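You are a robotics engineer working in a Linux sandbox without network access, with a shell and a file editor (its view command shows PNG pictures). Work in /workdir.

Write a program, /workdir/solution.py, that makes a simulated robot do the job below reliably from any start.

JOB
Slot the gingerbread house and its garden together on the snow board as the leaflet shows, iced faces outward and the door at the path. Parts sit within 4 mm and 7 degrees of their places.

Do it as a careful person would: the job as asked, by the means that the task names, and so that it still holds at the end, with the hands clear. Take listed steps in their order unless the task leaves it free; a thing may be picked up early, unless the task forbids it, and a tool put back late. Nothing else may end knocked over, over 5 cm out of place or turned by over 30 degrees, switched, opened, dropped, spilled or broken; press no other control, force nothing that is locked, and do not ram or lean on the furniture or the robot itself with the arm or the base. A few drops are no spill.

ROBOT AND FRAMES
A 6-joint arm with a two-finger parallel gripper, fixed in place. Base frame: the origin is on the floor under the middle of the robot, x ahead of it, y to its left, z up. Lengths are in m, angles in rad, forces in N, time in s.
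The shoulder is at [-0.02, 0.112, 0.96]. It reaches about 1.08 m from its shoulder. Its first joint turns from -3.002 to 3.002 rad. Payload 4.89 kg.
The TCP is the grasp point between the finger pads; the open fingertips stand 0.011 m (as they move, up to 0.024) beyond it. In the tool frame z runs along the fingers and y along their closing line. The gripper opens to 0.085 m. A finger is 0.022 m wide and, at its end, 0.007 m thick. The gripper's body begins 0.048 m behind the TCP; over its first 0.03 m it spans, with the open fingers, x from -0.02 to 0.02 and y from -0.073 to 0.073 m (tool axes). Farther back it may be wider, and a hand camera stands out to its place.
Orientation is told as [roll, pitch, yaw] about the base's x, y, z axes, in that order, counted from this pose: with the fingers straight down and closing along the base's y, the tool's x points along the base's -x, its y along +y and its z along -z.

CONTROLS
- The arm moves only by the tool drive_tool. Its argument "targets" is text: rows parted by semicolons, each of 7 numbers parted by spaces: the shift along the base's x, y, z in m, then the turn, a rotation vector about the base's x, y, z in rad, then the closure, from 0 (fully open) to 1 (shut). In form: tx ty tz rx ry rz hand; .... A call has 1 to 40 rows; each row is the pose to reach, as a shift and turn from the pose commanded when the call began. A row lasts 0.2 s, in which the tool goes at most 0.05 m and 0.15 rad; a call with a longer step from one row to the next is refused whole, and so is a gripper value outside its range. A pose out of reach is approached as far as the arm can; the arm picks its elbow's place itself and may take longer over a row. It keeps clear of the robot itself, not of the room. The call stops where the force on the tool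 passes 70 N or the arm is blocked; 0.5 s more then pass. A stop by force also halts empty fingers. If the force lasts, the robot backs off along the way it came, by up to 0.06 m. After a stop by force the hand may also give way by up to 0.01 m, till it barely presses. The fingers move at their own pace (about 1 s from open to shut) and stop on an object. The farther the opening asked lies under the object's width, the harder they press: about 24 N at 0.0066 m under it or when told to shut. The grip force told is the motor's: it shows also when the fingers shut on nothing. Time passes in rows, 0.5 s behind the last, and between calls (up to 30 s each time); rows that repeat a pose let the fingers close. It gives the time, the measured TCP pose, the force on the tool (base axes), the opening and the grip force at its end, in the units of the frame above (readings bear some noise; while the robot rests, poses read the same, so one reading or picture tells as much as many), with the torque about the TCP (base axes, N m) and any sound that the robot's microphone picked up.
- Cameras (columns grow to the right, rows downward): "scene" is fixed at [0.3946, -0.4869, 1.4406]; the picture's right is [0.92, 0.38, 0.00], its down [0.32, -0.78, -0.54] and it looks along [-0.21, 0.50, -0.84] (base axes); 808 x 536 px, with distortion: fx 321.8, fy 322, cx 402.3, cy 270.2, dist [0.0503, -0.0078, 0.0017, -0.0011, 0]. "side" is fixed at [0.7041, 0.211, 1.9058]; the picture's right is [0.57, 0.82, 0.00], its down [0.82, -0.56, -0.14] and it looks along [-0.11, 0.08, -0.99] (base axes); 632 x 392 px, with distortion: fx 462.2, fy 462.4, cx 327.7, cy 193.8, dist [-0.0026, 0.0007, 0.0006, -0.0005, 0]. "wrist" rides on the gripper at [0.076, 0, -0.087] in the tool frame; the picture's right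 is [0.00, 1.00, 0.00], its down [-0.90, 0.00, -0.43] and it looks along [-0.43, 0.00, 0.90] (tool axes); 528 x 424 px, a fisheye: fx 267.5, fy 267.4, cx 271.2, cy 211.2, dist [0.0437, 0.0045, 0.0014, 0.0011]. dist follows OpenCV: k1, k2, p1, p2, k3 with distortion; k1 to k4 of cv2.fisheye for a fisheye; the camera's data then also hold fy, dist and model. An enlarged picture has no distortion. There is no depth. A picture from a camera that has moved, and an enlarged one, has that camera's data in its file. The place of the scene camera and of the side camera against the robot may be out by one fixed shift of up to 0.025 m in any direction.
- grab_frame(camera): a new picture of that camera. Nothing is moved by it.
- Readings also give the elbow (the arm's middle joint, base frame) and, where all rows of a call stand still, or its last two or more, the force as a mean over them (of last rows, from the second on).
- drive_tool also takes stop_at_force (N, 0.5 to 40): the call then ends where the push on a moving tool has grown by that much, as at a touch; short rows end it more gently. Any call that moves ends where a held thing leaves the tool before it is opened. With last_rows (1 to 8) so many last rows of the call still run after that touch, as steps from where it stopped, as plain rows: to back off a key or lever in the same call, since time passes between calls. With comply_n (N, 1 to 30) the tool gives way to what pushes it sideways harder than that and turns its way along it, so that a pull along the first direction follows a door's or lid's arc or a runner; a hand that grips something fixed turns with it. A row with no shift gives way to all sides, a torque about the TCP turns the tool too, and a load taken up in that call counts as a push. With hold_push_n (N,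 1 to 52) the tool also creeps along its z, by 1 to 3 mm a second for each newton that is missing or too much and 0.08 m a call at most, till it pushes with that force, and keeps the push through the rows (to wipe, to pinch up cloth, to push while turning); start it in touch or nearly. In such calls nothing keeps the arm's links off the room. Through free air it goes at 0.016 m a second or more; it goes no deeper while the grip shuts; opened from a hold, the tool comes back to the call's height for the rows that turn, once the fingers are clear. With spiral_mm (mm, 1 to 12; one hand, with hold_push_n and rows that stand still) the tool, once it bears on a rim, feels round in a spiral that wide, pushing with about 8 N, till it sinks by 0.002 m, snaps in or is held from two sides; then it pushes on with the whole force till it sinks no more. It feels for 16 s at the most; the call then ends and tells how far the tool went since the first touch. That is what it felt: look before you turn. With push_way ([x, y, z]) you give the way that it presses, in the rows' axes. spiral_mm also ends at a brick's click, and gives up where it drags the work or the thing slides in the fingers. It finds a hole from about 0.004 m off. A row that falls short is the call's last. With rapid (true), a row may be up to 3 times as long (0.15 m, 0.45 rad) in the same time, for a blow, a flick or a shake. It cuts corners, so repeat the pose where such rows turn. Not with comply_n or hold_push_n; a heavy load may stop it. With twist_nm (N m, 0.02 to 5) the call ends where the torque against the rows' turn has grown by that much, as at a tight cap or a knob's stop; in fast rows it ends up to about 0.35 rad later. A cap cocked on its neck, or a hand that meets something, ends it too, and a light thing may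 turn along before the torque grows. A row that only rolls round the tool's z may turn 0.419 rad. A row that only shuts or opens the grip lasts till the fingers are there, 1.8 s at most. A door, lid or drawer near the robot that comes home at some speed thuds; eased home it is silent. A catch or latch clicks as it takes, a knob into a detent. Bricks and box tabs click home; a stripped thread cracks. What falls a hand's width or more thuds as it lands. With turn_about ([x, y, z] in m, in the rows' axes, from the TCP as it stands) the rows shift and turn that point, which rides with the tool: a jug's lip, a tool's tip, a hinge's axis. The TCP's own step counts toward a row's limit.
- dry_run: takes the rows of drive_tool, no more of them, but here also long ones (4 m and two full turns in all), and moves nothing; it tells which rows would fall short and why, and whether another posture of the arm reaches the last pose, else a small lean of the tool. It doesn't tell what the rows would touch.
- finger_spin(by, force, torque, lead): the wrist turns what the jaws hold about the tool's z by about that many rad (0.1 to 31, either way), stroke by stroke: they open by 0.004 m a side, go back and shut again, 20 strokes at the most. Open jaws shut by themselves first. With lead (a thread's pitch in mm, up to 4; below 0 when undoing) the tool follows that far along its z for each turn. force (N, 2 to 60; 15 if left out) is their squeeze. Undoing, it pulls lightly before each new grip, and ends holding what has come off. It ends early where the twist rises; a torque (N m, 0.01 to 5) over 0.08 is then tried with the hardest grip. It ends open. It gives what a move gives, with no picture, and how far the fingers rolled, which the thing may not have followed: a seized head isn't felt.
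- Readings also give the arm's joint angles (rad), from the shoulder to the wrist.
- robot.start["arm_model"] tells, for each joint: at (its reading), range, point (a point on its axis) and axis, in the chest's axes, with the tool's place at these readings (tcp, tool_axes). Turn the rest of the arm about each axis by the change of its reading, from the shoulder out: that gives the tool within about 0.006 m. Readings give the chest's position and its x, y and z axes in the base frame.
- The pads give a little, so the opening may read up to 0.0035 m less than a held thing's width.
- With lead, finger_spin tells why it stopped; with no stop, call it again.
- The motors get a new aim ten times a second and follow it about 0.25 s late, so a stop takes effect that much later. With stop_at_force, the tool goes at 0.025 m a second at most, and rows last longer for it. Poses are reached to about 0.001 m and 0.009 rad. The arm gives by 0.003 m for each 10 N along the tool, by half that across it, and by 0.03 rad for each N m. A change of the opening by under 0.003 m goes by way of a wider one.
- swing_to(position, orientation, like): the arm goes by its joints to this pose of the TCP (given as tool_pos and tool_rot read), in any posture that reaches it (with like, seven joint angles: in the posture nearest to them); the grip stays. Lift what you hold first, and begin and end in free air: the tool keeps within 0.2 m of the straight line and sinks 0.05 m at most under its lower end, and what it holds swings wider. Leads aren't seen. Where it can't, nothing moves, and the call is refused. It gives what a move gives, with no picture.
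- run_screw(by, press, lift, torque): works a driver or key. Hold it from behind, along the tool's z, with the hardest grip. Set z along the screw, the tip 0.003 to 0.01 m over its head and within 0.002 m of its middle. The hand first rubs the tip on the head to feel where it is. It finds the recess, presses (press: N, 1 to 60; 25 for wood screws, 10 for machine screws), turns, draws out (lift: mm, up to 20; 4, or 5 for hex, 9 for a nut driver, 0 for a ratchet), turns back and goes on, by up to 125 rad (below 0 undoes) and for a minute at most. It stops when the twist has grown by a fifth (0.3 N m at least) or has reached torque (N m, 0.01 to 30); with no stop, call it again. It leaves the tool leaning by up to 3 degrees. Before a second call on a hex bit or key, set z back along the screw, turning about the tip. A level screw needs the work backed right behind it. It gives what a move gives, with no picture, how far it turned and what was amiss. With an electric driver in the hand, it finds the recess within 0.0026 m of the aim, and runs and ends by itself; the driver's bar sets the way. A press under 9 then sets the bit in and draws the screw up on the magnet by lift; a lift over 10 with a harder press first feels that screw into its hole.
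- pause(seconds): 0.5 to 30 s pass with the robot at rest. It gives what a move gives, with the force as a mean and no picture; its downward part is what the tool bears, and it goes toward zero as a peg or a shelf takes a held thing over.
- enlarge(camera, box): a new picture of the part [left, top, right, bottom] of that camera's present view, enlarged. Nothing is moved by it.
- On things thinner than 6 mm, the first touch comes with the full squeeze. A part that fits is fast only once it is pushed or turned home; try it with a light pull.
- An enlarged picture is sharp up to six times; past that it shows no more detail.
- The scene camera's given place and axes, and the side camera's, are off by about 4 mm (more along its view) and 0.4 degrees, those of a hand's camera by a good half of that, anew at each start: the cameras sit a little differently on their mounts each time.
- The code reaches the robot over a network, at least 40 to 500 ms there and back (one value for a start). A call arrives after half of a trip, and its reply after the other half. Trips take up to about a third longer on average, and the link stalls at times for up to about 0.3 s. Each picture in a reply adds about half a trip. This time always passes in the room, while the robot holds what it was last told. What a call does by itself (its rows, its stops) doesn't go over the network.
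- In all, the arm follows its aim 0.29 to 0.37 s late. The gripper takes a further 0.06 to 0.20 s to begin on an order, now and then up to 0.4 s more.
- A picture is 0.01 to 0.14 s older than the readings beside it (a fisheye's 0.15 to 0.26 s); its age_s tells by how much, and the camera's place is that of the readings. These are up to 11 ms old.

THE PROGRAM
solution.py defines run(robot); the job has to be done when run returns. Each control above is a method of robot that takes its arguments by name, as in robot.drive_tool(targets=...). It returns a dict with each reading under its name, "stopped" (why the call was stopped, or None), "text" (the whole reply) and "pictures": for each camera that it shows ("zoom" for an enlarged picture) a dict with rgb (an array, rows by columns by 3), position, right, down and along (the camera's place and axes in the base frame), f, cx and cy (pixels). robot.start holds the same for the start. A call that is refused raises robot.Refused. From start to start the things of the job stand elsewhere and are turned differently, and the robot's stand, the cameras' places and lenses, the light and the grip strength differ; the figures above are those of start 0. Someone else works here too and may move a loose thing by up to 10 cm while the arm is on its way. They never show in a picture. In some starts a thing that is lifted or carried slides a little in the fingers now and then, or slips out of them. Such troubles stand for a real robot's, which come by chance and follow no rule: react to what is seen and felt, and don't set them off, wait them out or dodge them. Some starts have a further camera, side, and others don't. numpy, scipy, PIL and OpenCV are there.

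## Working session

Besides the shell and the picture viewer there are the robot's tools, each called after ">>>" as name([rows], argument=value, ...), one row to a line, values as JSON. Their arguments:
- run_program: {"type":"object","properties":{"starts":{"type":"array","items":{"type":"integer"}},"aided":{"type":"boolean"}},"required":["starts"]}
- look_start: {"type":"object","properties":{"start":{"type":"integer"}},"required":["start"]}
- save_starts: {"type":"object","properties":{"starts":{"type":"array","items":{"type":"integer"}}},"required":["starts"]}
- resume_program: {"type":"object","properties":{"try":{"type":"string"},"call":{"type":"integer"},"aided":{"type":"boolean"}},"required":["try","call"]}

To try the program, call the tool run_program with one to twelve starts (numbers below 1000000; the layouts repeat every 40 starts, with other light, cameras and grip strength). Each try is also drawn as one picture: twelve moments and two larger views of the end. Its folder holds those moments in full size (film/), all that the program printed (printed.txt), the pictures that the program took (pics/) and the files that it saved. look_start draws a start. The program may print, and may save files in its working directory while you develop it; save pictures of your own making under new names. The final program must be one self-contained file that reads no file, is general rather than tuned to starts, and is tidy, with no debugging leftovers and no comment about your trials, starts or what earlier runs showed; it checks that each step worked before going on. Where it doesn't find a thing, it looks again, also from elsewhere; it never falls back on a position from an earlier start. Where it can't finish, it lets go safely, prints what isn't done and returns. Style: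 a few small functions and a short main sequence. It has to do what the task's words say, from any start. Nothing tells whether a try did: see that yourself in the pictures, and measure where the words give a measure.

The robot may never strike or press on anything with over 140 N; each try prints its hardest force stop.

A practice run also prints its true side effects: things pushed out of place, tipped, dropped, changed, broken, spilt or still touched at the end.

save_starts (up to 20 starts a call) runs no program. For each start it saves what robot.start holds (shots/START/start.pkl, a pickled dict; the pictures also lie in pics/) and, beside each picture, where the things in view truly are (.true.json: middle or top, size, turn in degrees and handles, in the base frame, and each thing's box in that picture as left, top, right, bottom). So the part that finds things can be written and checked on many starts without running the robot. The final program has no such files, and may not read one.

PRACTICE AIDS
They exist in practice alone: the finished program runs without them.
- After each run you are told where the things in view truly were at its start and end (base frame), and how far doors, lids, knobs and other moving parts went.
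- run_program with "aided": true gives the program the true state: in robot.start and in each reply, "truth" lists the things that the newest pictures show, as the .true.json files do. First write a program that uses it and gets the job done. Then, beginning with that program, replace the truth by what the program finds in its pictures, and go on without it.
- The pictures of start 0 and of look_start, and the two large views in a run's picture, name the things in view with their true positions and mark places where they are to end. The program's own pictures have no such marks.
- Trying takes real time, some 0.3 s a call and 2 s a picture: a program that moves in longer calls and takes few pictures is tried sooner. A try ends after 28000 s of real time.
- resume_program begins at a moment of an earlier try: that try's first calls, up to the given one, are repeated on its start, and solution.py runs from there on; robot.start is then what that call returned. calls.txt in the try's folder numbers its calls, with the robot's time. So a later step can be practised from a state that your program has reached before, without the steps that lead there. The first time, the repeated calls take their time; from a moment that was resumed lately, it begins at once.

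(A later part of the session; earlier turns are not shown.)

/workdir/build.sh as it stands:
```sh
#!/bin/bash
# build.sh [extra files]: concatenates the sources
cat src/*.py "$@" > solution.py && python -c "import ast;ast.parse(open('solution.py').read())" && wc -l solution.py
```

View /workdir/tmp_m.png

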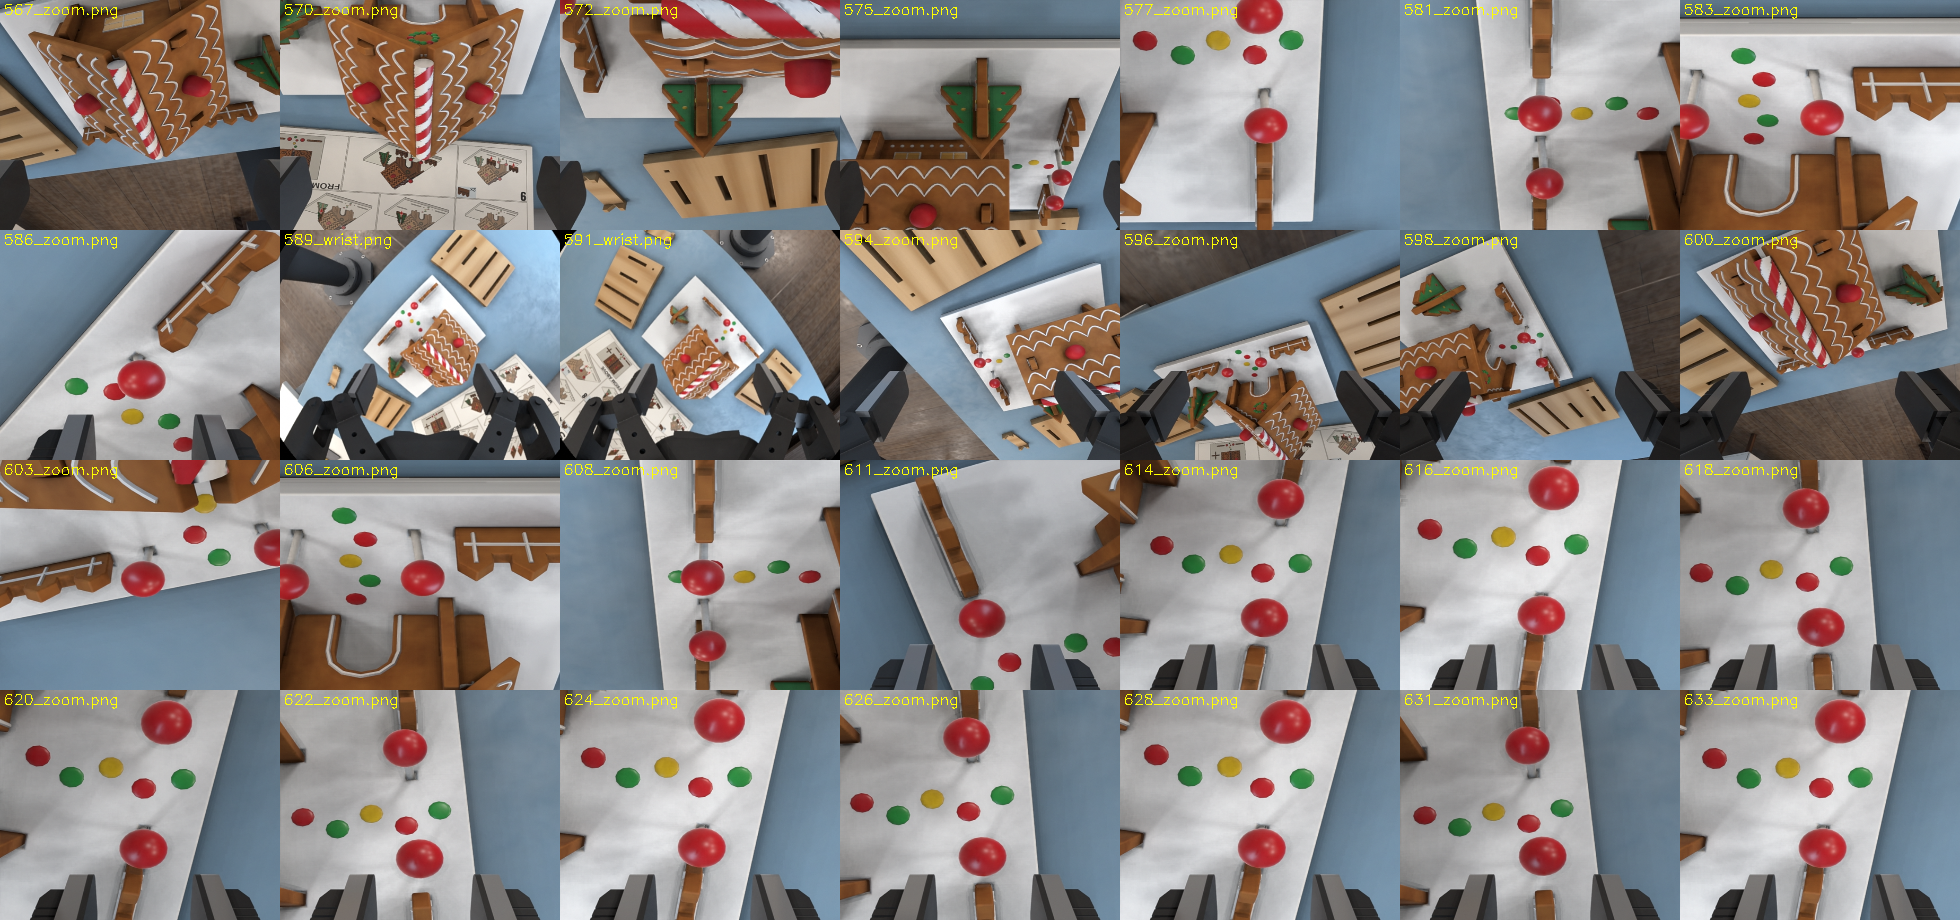

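```bash
cd /workdir && sed -i "s/^_FORCE, _FORCE_COUNT, _EARLY = .*/_FORCE, _FORCE_COUNT, _EARLY = [], 4, 0.15/" dev.py && grep -n "^_FORCE" dev.py && ./build.sh dev.py && cat src/f_find.py
```

```text
5:_FORCE, _FORCE_COUNT, _EARLY = [], 4, 0.15
1972 solution.py

# ---------------------------------------------------------------- finding

Footprint = namedtuple('Footprint', 'colour rings height base least')
FOOTPRINTS = {
    'board': Footprint('snow', np.split(SHAPES['board'][0].start, 8), THICK, np.eye(4), 0.2),
    'rack': Footprint('wood', [box(0, 0, 150, 190)], THICK, np.eye(4), 0.5),
    'leaflet': Footprint('paper', [box(0, 0, 420, 194)], 0, spin(Z, 90) @ STAND, 0.1),
    'roof': Footprint('wood', [box(0, 0, 96, 128)], 7, shift(z=-7), 0.35),
    'stick': Footprint('red', [box(0, 0, 12, 110)], 14, STAND, 0.17),
    'lollipop': Footprint('red', [circle(9)], 9, np.eye(4), 0.35),
}
LYING = (6, 6, 0.3, 0.1, 0.1, 4)
ONE_SIDED = ('wall', 'window gable', 'door gable')


def mean_seen(values, axis=None, unseen=0.0):
    """The mean of what isn't NaN, drawn toward the value for the unseen where little was seen."""
    return (np.nansum(values, axis) + 0.01 * unseen) / (np.sum(~np.isnan(values), axis) + 0.01)


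def stencil(rings, yaw, grain):
    """A footprint as weights: what lies just inside its outline counts for it, what lies outside against."""
    margin = np.clip(np.ptp(rings[0], axis=0).min() / 8, 5, 12)
    half = int((norm(rings[0], axis=1).max() + margin) / grain) + 1
    inside = np.zeros((2 * half + 1,) * 2, np.uint8)
    cv2.fillPoly(inside, [np.int32(16 * (np.dot(ring, spin(Z, -yaw)[:2, :2]) / grain + half)) for ring in rings],
                 1, shift=4)
    depth, gap = (cv2.distanceTransform(mask, cv2.DIST_L2, 3) * grain for mask in (inside, 1 - inside))
    inner, outer = inside * np.where(depth < 2 * margin, 1, 0.3), (gap > 0) & (gap < margin + grain)
    return np.float32(inner / inner.sum() - outer / outer.sum())


def mosaic(colour, views, things, centre, half, grain):
    """A level grid of points round the centre, and the tone there by all views, the nearer counting more."""
    steps = np.arange(-half, half + 1, grain)
    points = centre + np.dstack(np.meshgrid(steps, steps, [0]))
    tones = np.array([view.laid_out(colour, points, things) for view in views])
    weights = np.array([(400 / norm(points - spot(view.camera()), axis=2)) ** 4 for view in views]) * ~np.isnan(tones)
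    return points, np.float32((np.nansum(tones * weights, 0) + 0.25e-3) / (weights.sum(0) + 1e-3))


def table_top(views, centre):
    """The outline of the blue table."""
    points, tone = mosaic('table', views, [], centre, 800, 5)
    blue = cv2.morphologyEx(np.uint8(tone > 0.6), cv2.MORPH_OPEN, np.ones((3, 3)))
    outline = max(cv2.findContours(blue, cv2.RETR_EXTERNAL, cv2.CHAIN_APPROX_SIMPLE)[0], key=cv2.contourArea)
    columns, rows = cv2.approxPolyDP(cv2.convexHull(outline), 1.5, True)[:, 0].T
    return Prism('table', points[rows, columns, :2], (centre[2] - 1000, centre[2] + 1000))


def search(kind, views, things, centre, half, yaws=range(0, 180, 4), within=None):
    """The best match for a footprint on the table round the centre, in what the things don't hide, or None."""
    colour, rings, height, base, least = FOOTPRINTS[kind]
    grain = 2 if kind == 'lollipop' else 3
    points, tone = mosaic(colour, views, things, centre + height * Z, half, grain)
    if within:
        outline = np.int32((within.start - points[0, 0, :2]) / grain)
        tone *= cv2.fillConvexPoly(np.zeros_like(tone), outline, 1)
    best = least, None
    for yaw in yaws if kind != 'lollipop' else [0]:
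        _, score, _, (column, row) = cv2.minMaxLoc(cv2.filter2D(tone, -1, stencil(rings, yaw, grain)))
        if score > best[0]:
            best = score, Thing(kind, pose(points[row, column]) @ spin(Z, yaw) @ base)
    return best[1]


def turn_roof(roof, views, things):
    """Turns the roof's frame so that its scallops hang toward +x."""
    options = [roof.pose, roof.pose @ spin(Z, 180)]
    roof.pose = max(options, key=lambda option: mean_seen(
        [view.colour_at('icing', apply(option, SCALLOPS.points), things) for view in views]))


def examine_lollipop(lollipop, views, things, table=None):
    """Fits the ball, then turns the stick onto the white line in the views; tells how well it then meets them.

    On the snow board the line shows only by its shaded sides. Given a table, the stick has to rest on something.
    """
    ball = Thing('ball', pose(spot(lollipop.pose)))
    fit([ball], views, things, (6, 6, 3 if len(views) > 1 else 0.3, 0, 0, 0), reaches=(6, 3))
    options = np.array([ball.pose @ spin(Z, yaw) @ spin(Y, tilt)
                        for yaw in range(0, 360, 2) for tilt in range(0, 160, 3)])
    lines, contrasts = moved(options, grid([0], [0], np.arange(-12, -46, -3))), []
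    if table:
        gaps = np.min([thing.distance(lines.reshape(-1, 3), 9) for thing in (table, *things)], 0)
        resting = abs(gaps.reshape(len(lines), -1).min(1) - 1.8) < 1.8
        options, lines = (options[resting], lines[resting]) if resting.any() else (options, lines)
    for view in views:
        across = unit(np.cross(lines[:, :1] - lines[:, 1:2], lines - spot(view.camera())))
        white, bright = (view.colour_at(colour, lines + np.multiply.outer((0, width, -width), across), things)
                         for colour, width in (('white', 4.5), ('snow', 2.3)))
        contrasts.append(white[0] - white[1:].mean(0) + 2 * (bright[0] - bright[1:].max(0)))
    lollipop.pose = options[np.argmax(mean_seen(contrasts, 0).mean(1))]
    return fit([lollipop], views, things, (2, 2, 2, 4, 4, 0), reaches=(3, 1.5, 1))


def examine(thing, views, things, table):
    """Works out exactly how a roughly found roof, stick or lollipop lies; gives the share of its contour met."""
    others = [other for other in things if other is not thing]
    level = pose(thing.middle())
    if thing.kind == 'lollipop':
        return examine_lollipop(thing, views, others, table).share
    if thing.kind == 'stick':
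        return fit([thing], views, others, (6, 6, 3, 0.1, 0.1, 4), level, (6, 3, 1.5, 1)).share
    panel = Thing('panel', thing.pose)
    fit([panel], views, others, LYING, level, (6, 3, 1.5))
    thing.pose = panel.pose
    turn_roof(thing, views, others)
    return fit([thing], views, others, LYING, level, (1.5, 1)).share


def stock(rack, view, things):
    """The rack's plates, all fitted to a view from the front; fir and gable are told apart later."""
    plates = [Thing(kind, rack.pose @ shift(0, RACK_ROWS[kind.split()[-1]], -SUNK) @ STAND, rack)
              for kind in ('fence', 'pointed fir', 'wall', 'window gable')]
    return plates if fit([rack, *plates], [view], things, LYING, reaches=(10, 6, 3, 1.5, 1)).share > 0.3 else None


def window_in(gable, view, things):
    panes = apply(gable.pose, grid(range(-12, 13, 3), range(22, 46, 3), [4]))
    return mean_seen(view.colour_at('yellow', panes, things))


def fork_in(fir, view, things):
    """How much better the forked outline meets the picture than the pointed one."""
    others = [other for other in things if other is not fir]
    forked, pointed = (fit([Thing(kind, fir.pose)], [view], others, (0.5,) * 6, reaches=(1.5, 1)).share
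                       for kind in ('forked fir', 'pointed fir'))
    return forked - pointed


def evidence(view, colour, gaps, things, centre):
    """For each pixel: 1 where the colour shows, gaps in it closed; -1.5 where not; 0 where known things stand."""
    tone = ramp(view.tone(colour) + (view.tone('yellow') if colour == 'biscuit' else 0), 0.1, 0.45)
    size = int(gaps * norm(view.project(centre + np.eye(3)) - view.project(centre), axis=1).max()) | 1
    tone = cv2.morphologyEx(tone, cv2.MORPH_CLOSE, cv2.getStructuringElement(cv2.MORPH_ELLIPSE, (min(size, 61),) * 2))
    free = view.free.copy()
    for thing in things:
        for solid in thing.solids if thing.kind not in ('board', 'rack') else []:
            corners = np.int32(np.clip(view.project(apply(thing.pose, solid.corners)), -9000, 9000))
            cv2.fillConvexPoly(free, cv2.convexHull(corners), 0)
    return (2.5 * tone - 1.5) * cv2.erode(free, np.ones((5, 5)))


def fallen_poses(thing, views, things, centre, half=200, grain=3):
    """Rough poses in which the thing fills the space round the centre that all views show in its colour."""
    colour, gaps = {'stick': ('red', 16), 'lollipop': ('red', 5)}.get(thing.kind, ('biscuit', 6))
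    origin, shape = centre - (half, half, grain), np.array([2 * half, 2 * half, 150]) // grain
    cells = origin + grain * np.indices(shape).reshape(3, -1).T
    votes = np.mean([sample(evidence(view, colour, gaps, things, centre), view.project(cells)) for view in views], 0)
    for other in things:
        votes[other.distance(cells, 0) < -1] = -1.5
    votes[cells[:, 2] < centre[2]] = -1.5
    votes = votes.reshape(shape)
    solid = thing.solids[0]
    body = grid(*map(np.linspace, solid.low + 2, solid.high - 2, np.int32((solid.high - solid.low) ** 0.55)))
    body = body[solid.distance(body) < -1] - (solid.low + solid.high) / 2
    heap = gaussian_filter(np.maximum(votes - 0.2, 0), thing.radius() / 3 / grain)
    middle = origin + grain * np.array(np.unravel_index(np.argmax(heap), shape))

    def filled(poses):
        index = np.clip(np.int32((moved(poses, body) + middle - origin) / grain + 0.5), 0, shape - 1)
        return votes[index[..., 0], index[..., 1], index[..., 2]].mean(1)

    return [pose(middle) @ best_change(filled, [0.6 * thing.radius()] * 3 + [tilt, tilt, 180], 7, 8000, seed)
            @ pose(-(solid.low + solid.high) / 2) for seed, tilt in enumerate((0, 25, 180, 180))]


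def turned_over(thing, axis):
    """The thing's pose after half a turn about one of its axes through its middle."""
    middle = inv(thing.pose) @ pose(thing.middle()) @ pose(turn=turn_of(thing.pose))
    return thing.pose @ middle @ spin(axis, 180) @ inv(middle)


def examine_fallen(thing, views, things, table):
    """Works out exactly how a thing lies that may lie in any way; tells how well it then meets the views."""
    if thing.kind == 'lollipop':
        return examine_lollipop(thing, views, things, table)
    loose = (4, 4, 4, 5, 5, 0.01 if thing.kind == 'stick' else 5)
    match = fit([thing], views, things, loose, reaches=(8, 5, 3, 1.5, 1))
    if thing.kind == 'stick':
        thing.pose = frame(spot(thing.pose), np.cross(Z, thing.pose[:3, 2]), thing.pose[:3, 2])
    return match


def iced_as_believed(plate, views, things):
    """Whether the thin bright lines of icing are on the face where they are believed to be, rather than behind."""
    if plate.kind not in ONE_SIDED:
        return True
    face, vote = np.dstack(np.meshgrid(np.arange(-64, 65), np.arange(113), [0])), 0
    inside = plate.solids[0].distance(face.reshape(-1, 3)) < -3
    for view in views:
        side = unit(spot(view.camera()) - plate.middle()) @ plate.pose[:3, 2]
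        points = apply(plate.pose, face + np.sign(side) * 4 * Z)
        blue = np.log(sample(view.rgb, view.project(points))[..., 2] + 10)
        lines = cv2.morphologyEx(blue, cv2.MORPH_TOPHAT, np.ones((5, 5))).ravel() > 0.3
        vote += side * abs(side) * np.sum(lines[inside & view.shows(points.reshape(-1, 3), things)] - 0.03)
    return vote >= 0
```

>>> run_program(starts=[122])

```text
start 122: the program ran to its end; ended at 1069 s after 508 calls; force stops 0; side effects: none; picture: runs/041_start122/film.png
truly, at the start (base frame, m): gingerbread side wall middle [0.661, 0.453, 0.782], turned -82.0 degrees; gingerbread door gable middle [0.71, 0.46, 0.801], turned -82.0 degrees; gingerbread roof panel middle [0.584, 0.642, 0.752], turned 41.0 degrees; gingerbread fence middle [0.562, 0.439, 0.767], turned -82.0 degrees; forked fir half middle [0.611, 0.446, 0.783], turned -82.0 degrees; red lollipop middle [0.777, 0.48, 0.746], turned -5.0 degrees; gingerbread side wall middle [0.754, -0.062, 0.782], turned -77.0 degrees; gingerbread window gable middle [0.803, -0.051, 0.801], turned -77.0 degrees; gingerbread roof panel middle [0.701, -0.276, 0.752], turned -31.0 degrees; gingerbread fence middle [0.657, -0.085, 0.767], turned -77.0 degrees; pointed fir half middle [0.706, -0.074, 0.785], turned -77.0 degrees; red lollipop middle [0.558, 0.007, 0.746], turned 70.0 degrees; peppermint stick middle [0.56, -0.099, 0.754], turned 13.0 degrees
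truly, at the end (base frame, m): gingerbread side wall middle [0.724, 0.264, 0.782], turned -180.0 degrees; gingerbread door gable middle [0.677, 0.222, 0.812], turned -90.0 degrees; gingerbread roof panel middle [0.723, 0.266, 0.841], turned 90.0 degrees; gingerbread fence middle [0.608, 0.297, 0.767], turned -90.0 degrees; forked fir half middle [0.68, 0.103, 0.783], turned -90.0 degrees; red lollipop middle [0.61, 0.248, 0.772], turned 59.0 degrees; gingerbread side wall middle [0.724, 0.18, 0.782], turned 0.0 degrees; gingerbread window gable middle [0.771, 0.222, 0.812], turned 90.0 degrees; gingerbread roof panel middle [0.724, 0.178, 0.841], turned -90.0 degrees; gingerbread fence middle [0.608, 0.148, 0.767], turned -90.0 degrees; pointed fir half middle [0.68, 0.103, 0.796], turned 0.0 degrees; red lollipop middle [0.61, 0.196, 0.772], turned 76.0 degrees; peppermint stick middle [0.725, 0.222, 0.874], turned 90.0 degrees; grooved snow board middle [0.69, 0.2, 0.748], turned -90.0 degrees; biscuit rack middle [0.73, -0.068, 0.748], turned -77.0 degrees; wooden rest middle [0.56, -0.099, 0.747], turned 13.0 degrees
```

```bash
cd /workdir && grep -n -i "lollipop\|sits\|inspect\|straighten" runs/041_start122/trace.txt | cut -c1-200 | tail -60; cat dev.py
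```

```text
48:[91 t184] inspect True
50:[91 t184] inspect False
64:[113 t229] sits True [-0.41  0.48  0.06] [ 0.13 -0.14 -0.11] 
66:[121 t249] sits True [ 0.09  0.63 -0.2 ] [-0.    0.04 -0.08] 
67:[121 t249] inspect True
69:[121 t249] inspect False
78:[149 t323] inspect False
91:[172 t366] sits True [0.47 1.19 0.05] [-0.07  0.17 -0.07] 
93:[180 t385] sits True [ 0.73  0.7  -0.26] [ 0.05  0.32 -0.1 ] 
94:[180 t385] inspect True
96:[180 t385] inspect False
109:[204 t435] sits True [-0.49  0.76  0.1 ] [-0.03  0.27  0.03] 
111:[213 t456] sits True [ 0.61  0.8  -0.43] [-0.05  0.19  0.09] 
112:[213 t456] inspect True
114:[213 t456] inspect False
125:[232 t497] sits True [-0.12  0.72  0.38] [ 0.09 -0.04 -0.14] 
127:[240 t516] sits True [0.96 0.07 0.36] [ 0.24  0.26 -0.1 ] 
128:[240 t516] inspect True
130:[240 t516] inspect False
142:[262 t554] sits True [0.28 1.06 0.8 ] [-0.17 -0.03  0.19] 
144:[270 t571] sits True [ 0.05 -0.91  0.3 ] [ 0.27 -0.32  0.  ] 
145:[270 t571] inspect True
147:[270 t571] inspect False
161:[298 t626] sits True [ 0.16  0.26 -0.28] [-0.16  0.19  0.05] 
163:[306 t642] sits True [0.51 0.89 0.09] [-0.32 -0.18 -0.02] 
164:[306 t642] inspect True
166:[306 t642] inspect False
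180:[333 t702] sits True [0.48 1.69 0.58] [-0.27 -0.11  0.13] 
182:[341 t720] sits True [ 0.42  0.67 -0.05] [-0.35 -0.36 -0.07] 
183:[341 t720] inspect True
185:[341 t720] inspect False
186:[341 t720] direct lollipop [775.9 461.8 749.5] yaw -94.3: lean 28>53 cpu 0.6
205:[379 t804] sits True [-0.77  0.37  1.04] [-0.15 -0.25  0.26] 
207:[387 t821] sits True [1.86 1.58 0.36] [-2.23  2.63 -0.  ] 
208:[387 t821] inspect True
209:[387 t821] do DONE lollipop cpu 9
210:[387 t821] inspect False
211:[387 t821] direct lollipop [575.5   1.3 749.6] yaw -20.6: lean 28>52 cpu 0.7
223:[412 t867] sits True [0.18 0.16 1.06] [-0.27  0.06  0.1 ] 
225:[420 t884] sits True [2.44 1.14 0.77] [-1.61  3.46  0.  ] 
226:[420 t884] inspect True
227:[420 t884] do DONE lollipop cpu 6
228:[420 t884] inspect False
242:[445 t929] sits True [-0.21  0.62 -0.29] [ 0.04  0.27 -0.1 ] 
244:[453 t947] sits True [-0.08  0.48  0.15] [-0.13 -0.07 -0.13] 
245:[453 t947] inspect True
247:[453 t947] inspect False
261:[480 t1002] sits True [-0.43  0.46 -0.36] [-0.09  0.32 -0.07] 
263:[488 t1021] sits True [-0.97  0.3   0.54] [-0.39  0.13  0.1 ] 
264:[488 t1021] inspect True
266:[493 t1032] sits True [ 0.06 -0.66  0.65] [ 0.01 -0.32  0.  ] 
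267:[493 t1032] inspect True
269:[498 t1046] sits True [ 0.01  0.75 -0.03] [-0.34 -0.33 -0.08] 
270:[498 t1046] inspect True
272:[503 t1057] sits True [2.25 1.87 0.96] [-2.64  3.19  0.  ] 
273:[503 t1057] inspect True
274:[503 t1057] do DONE lollipop cpu 1
275:[508 t1068] sits True [3.   1.58 0.78] [-2.23  4.25  0.  ] 
276:[508 t1068] inspect True
277:[508 t1068] do DONE lollipop cpu 1

# ================================================================ development only
import pickle as _pickle, time as _time, traceback as _tb
_ALL = ['wall', 'door gable', 'window gable', 'forked fir', 'pointed fir', 'fence', 'roof', 'stick', 'lollipop']
_FORCE, _FORCE_COUNT, _EARLY = [], 4, 0.15
_LOG = []
_STATE = {'time': 0, 'truth': None, 'snaps': []}
_OUT = open('trace.txt', 'w')
def _say(*a):
    print('[%d t%.0f]' % (len(_LOG) - 1, _STATE['time']), *a, file=_OUT, flush=True)
class _Logged:
    def __init__(self, robot):
        self._r, self.start, self.Refused = robot, robot.start, robot.Refused
        _LOG.append(('start', {}, robot.start))
    def __getattr__(self, name):
        def call(**kw):
            reply = getattr(self._r, name)(**kw)
            _LOG.append((name, kw, reply))
            _STATE['time'] = reply.get('time_s', _STATE['time'])
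            if reply.get('truth'): _STATE['truth'] = reply['truth']
            noise = [l for l in reply['text'].split('\n') if 'sound' in l or 'crash' in l or 'thud' in l]
            if reply.get('stopped') or noise:
                _say(name, 'STOPPED', str(reply.get('stopped'))[11:60], noise, reply.get('ft_force'))
            return reply
        return call
def _desc(t):
    return '%s %s yaw %.1f' % (t.kind, t.middle().round(1), heading(t.pose[:3, 2 if t.kind in ('lollipop', 'stick') else 0]))
def _rel(a, b):
    d = inv(a) @ b
    return '%s %s' % (spot(d).round(2), np.degrees(turn_of(d)).round(2))
def _truth(t):
    T = _STATE['truth']
    if not T: return ''
    T = T['things'] if isinstance(T, dict) else T
    c = t.middle() if t.kind != 'lollipop' else apply(t.pose, (0, 0, -18.5))
    if t.kind == 'roof': c = apply(t.pose, (0, 0, 12))
    T = [x for x in T if t.kind.split()[-1] in x['name']]
    if not T: return ''
    x = min(T, key=lambda x: norm(1000 * np.array(x['centre']) - c))
    return 'belief-true %s tilt %s' % ((c - 1000 * np.array(x['centre'])).round(1), x['tilt'])
def _snap(job, label):
    _STATE['snaps'].append(dict(label=label, call=len(_LOG) - 1, things=[(t.kind, t.pose.copy(), job.things.index(t.base) if t.base in job.things else None) for t in job.things],
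        wrist=job.wrist.mount.copy(), scene=job.scene.mount.copy(), balance=(job.wrist.balance, job.scene.balance), table=job.table.pose.copy(), scene_works=job.scene_works,
        top=None if job.top is None else job.top.start, hold=job.hold, held=job.things.index(job.held) if job.held else None))
def _trace(cls, name, after):
    if not hasattr(cls, name): return
    inner = getattr(cls, name)
    def outer(self, *a, **k):
        before = dict(hold=getattr(self, 'hold', None), pose=a[0].pose.copy() if a and isinstance(a[0], Thing) else None, cpu=_time.process_time(), force=self.arm.force)
        result = inner(self, *a, **k)
        text = after(self, a, result, before)
        if text: _say(name, text)
        if name in _SNAP: _snap(self, name)
        return result
    setattr(cls, name, outer)
_SNAP = ('survey', 'check_place', 'check_hold', 'do', 'look_for', 'inspect', 'lost', 'confirm', 'direct')
_lean = lambda tool: np.degrees(np.arccos(np.clip(-tool[2, 2], -1, 1)))
_plan = lambda j, a, r, b: '%s: ' % _desc(a[0]) + ('NONE' if r is None else 'lean %.0f>%.0f' % (_lean(a[0].pose @ r[0].tool), _lean(r[1].pose @ r[0].tool))) + ' cpu %.1f' % (_time.process_time() - b['cpu'])
_trace(Job, 'survey', lambda j, a, r, b: 'scene %s mount %s cpu %.0f\n    ' % (j.scene_works, spot(j.scene.mount).round(1), _time.process_time() - b['cpu']) + '\n    '.join(_desc(t) for t in j.things if t.base is None))
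_trace(Job, 'direct', lambda j, a, r, b: r is not None and _plan(j, a, r, b))
_trace(Job, 'detour', _plan)
_trace(Job, 'check_place', lambda j, a, r, b: '%s moved %s %s' % (r, _rel(b['pose'], a[0].pose), _truth(a[0])))
_trace(Job, 'close_on', lambda j, a, r, b: '%s width %.1f squeeze %.1f force %s' % (r, j.arm.width, j.arm.squeeze, j.arm.force))
_trace(Job, 'check_hold', lambda j, a, r, b: 'met %.2f moved %s w %.1f sq %.1f %s' % (r, _rel(b['hold'], j.hold), j.arm.width, j.arm.squeeze, _truth(j.held)))
_trace(Job, 'lower', lambda j, a, r, b: '%s at %s dF %s' % (r, _rel(a[0], j.arm.pose @ j.hold), j.arm.force - b['force']))
_sits = sits
def sits(thing, goal, within):
    r = _sits(thing, goal, within)
    if within < 9: _say('sits', r, _rel(goal, thing.pose), _truth(thing))
    return r
_trace(Job, 'inspect', lambda j, a, r, b: '%s' % r)
_showing = Job.showing_poses
def _showing_poses(self, seat):
    t = _time.process_time()
    for tool in _showing(self, seat):
        _say('showing_pose from hover', np.round(apart(tool, pose(seat.lift) @ seat.pose @ inv(self.hold))), 'cpu %.1f' % (_time.process_time() - t))
        yield tool
Job.showing_poses = _showing_poses
_trace(Job, 'lost', lambda j, a, r, b: 'found %s z-axis %s y-axis %s %s cpu %.0f' % (_desc(a[0]), a[0].pose[:3, 2], a[0].pose[:3, 1], _truth(a[0]), _time.process_time() - b['cpu']))
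_trace(Job, 'confirm', lambda j, a, r, b: '%s %s %s' % (r, _desc(a[0]), _truth(a[0])))
_trace(Job, 'put', lambda j, a, r, b: '%s on %s' % (r, a[0].base.kind))
_trace(Job, 'check_base', lambda j, a, r, b: 'moved %s' % _rel(b['pose'], a[0].pose))
_travel = Job.travel
_DROPS = {}
def _travel_dev(self, target, opening=85):
    plan = _DROPS.get(self.held.kind) if self.held else None
    if plan and plan[0] > 0:
        plan[0] -= 1
    elif plan and not plan[2]:
        way = self.planner.way(self.arm.aim, target, self.hand(), self.held)
        if way:
            poses = [self.arm.aim]
            for w in way: poses += self.arm.glide(poses[-1], w)
            if plan[3] is not None:
                self.arm.move(pose(plan[3]) @ self.arm.aim, step=10, stop_at_force=3)
            else:
                self.arm.drive(poses[1:max(2, int(plan[1] * len(poses)))])
            tip = self.arm.aim @ pose(turn=np.random.default_rng(len(_LOG)).normal(0, 0.09, 3))
            if self.planner.gap([tip], self.hand(), self.held) > 3: self.arm.move(tip)
            keep = self.arm.opening
            _say('held thing FORCED DROP', self.held.kind, spot(self.arm.pose))
            self.arm.open_to(self.grip.width + 20); self.arm.open_to(keep); plan[2] = True
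            self.check_grip()
    r = _travel(self, target, opening)
    if not r: _say('travel NO WAY to', spot(target).round(), 'from', spot(self.arm.aim).round())
    return r
Job.travel = _travel_dev
_trace(Job, 'do', lambda j, a, r, b: 'DONE %s cpu %.0f' % (STEPS[a[0]][0], _time.process_time() - b['cpu']))
_follow = follow
def follow(group, views, *a, **k):
    met = _follow(group, views, *a, **k)
    if met.share < 0.6: _say('follow', group[0].kind, 'met %.2f' % met.share, len(views))
    return met
def _dump():
    out = []
    for name, kw, reply in _LOG:
        reply = dict(reply)
        reply['pictures'] = {k: {a: b for a, b in dict(p).items() if a != 'rgb'} for k, p in (reply.get('pictures') or {}).items()}
        out.append((name, kw, reply))
    _pickle.dump(out, open('log.pkl', 'wb'))
    _pickle.dump(_STATE['snaps'], open('snaps.pkl', 'wb'))
_run = run
def run(robot):
    np.set_printoptions(suppress=True, precision=2, linewidth=170)
    if _FORCE:
        chance = np.random.default_rng(int(robot.start['pictures']['wrist']['rgb'].sum()))
        for kind in chance.choice(_FORCE, min(_FORCE_COUNT, len(_FORCE)), replace=False):
            _DROPS[str(kind)] = [int(chance.integers(2)) if kind in ('wall', 'roof', 'lollipop', 'fence') else 0, round(chance.uniform(0.1, 1.05), 2), False, None]
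            if chance.random() < _EARLY: _DROPS[str(kind)] = [0, 0, False, (chance.uniform(-1, 1, 3) * (9, 9, 15) + (0, 0, 12)).round()]
    try:
        _run(_Logged(robot))
    except Exception:
        print(_tb.format_exc())
    finally:
        _dump()
_trace(Job, 'straighten', lambda j, a, r, b: 'held thing %s' % r)
_trace(Job, 'track', lambda j, a, r, b: '%s %s at %s' % (a[0].kind, np.round(r, 2), _rel(j.anchors[a[0]], a[0].pose)))
_trace(Job, 'slide', lambda j, a, r, b: 'held thing %s moved %s' % (r, (a[0].middle() - apply(b['pose'], apply(inv(a[0].pose), a[0].middle()))).round()))
_trace(Job, 'set_down', lambda j, a, r, b: 'held thing')
```

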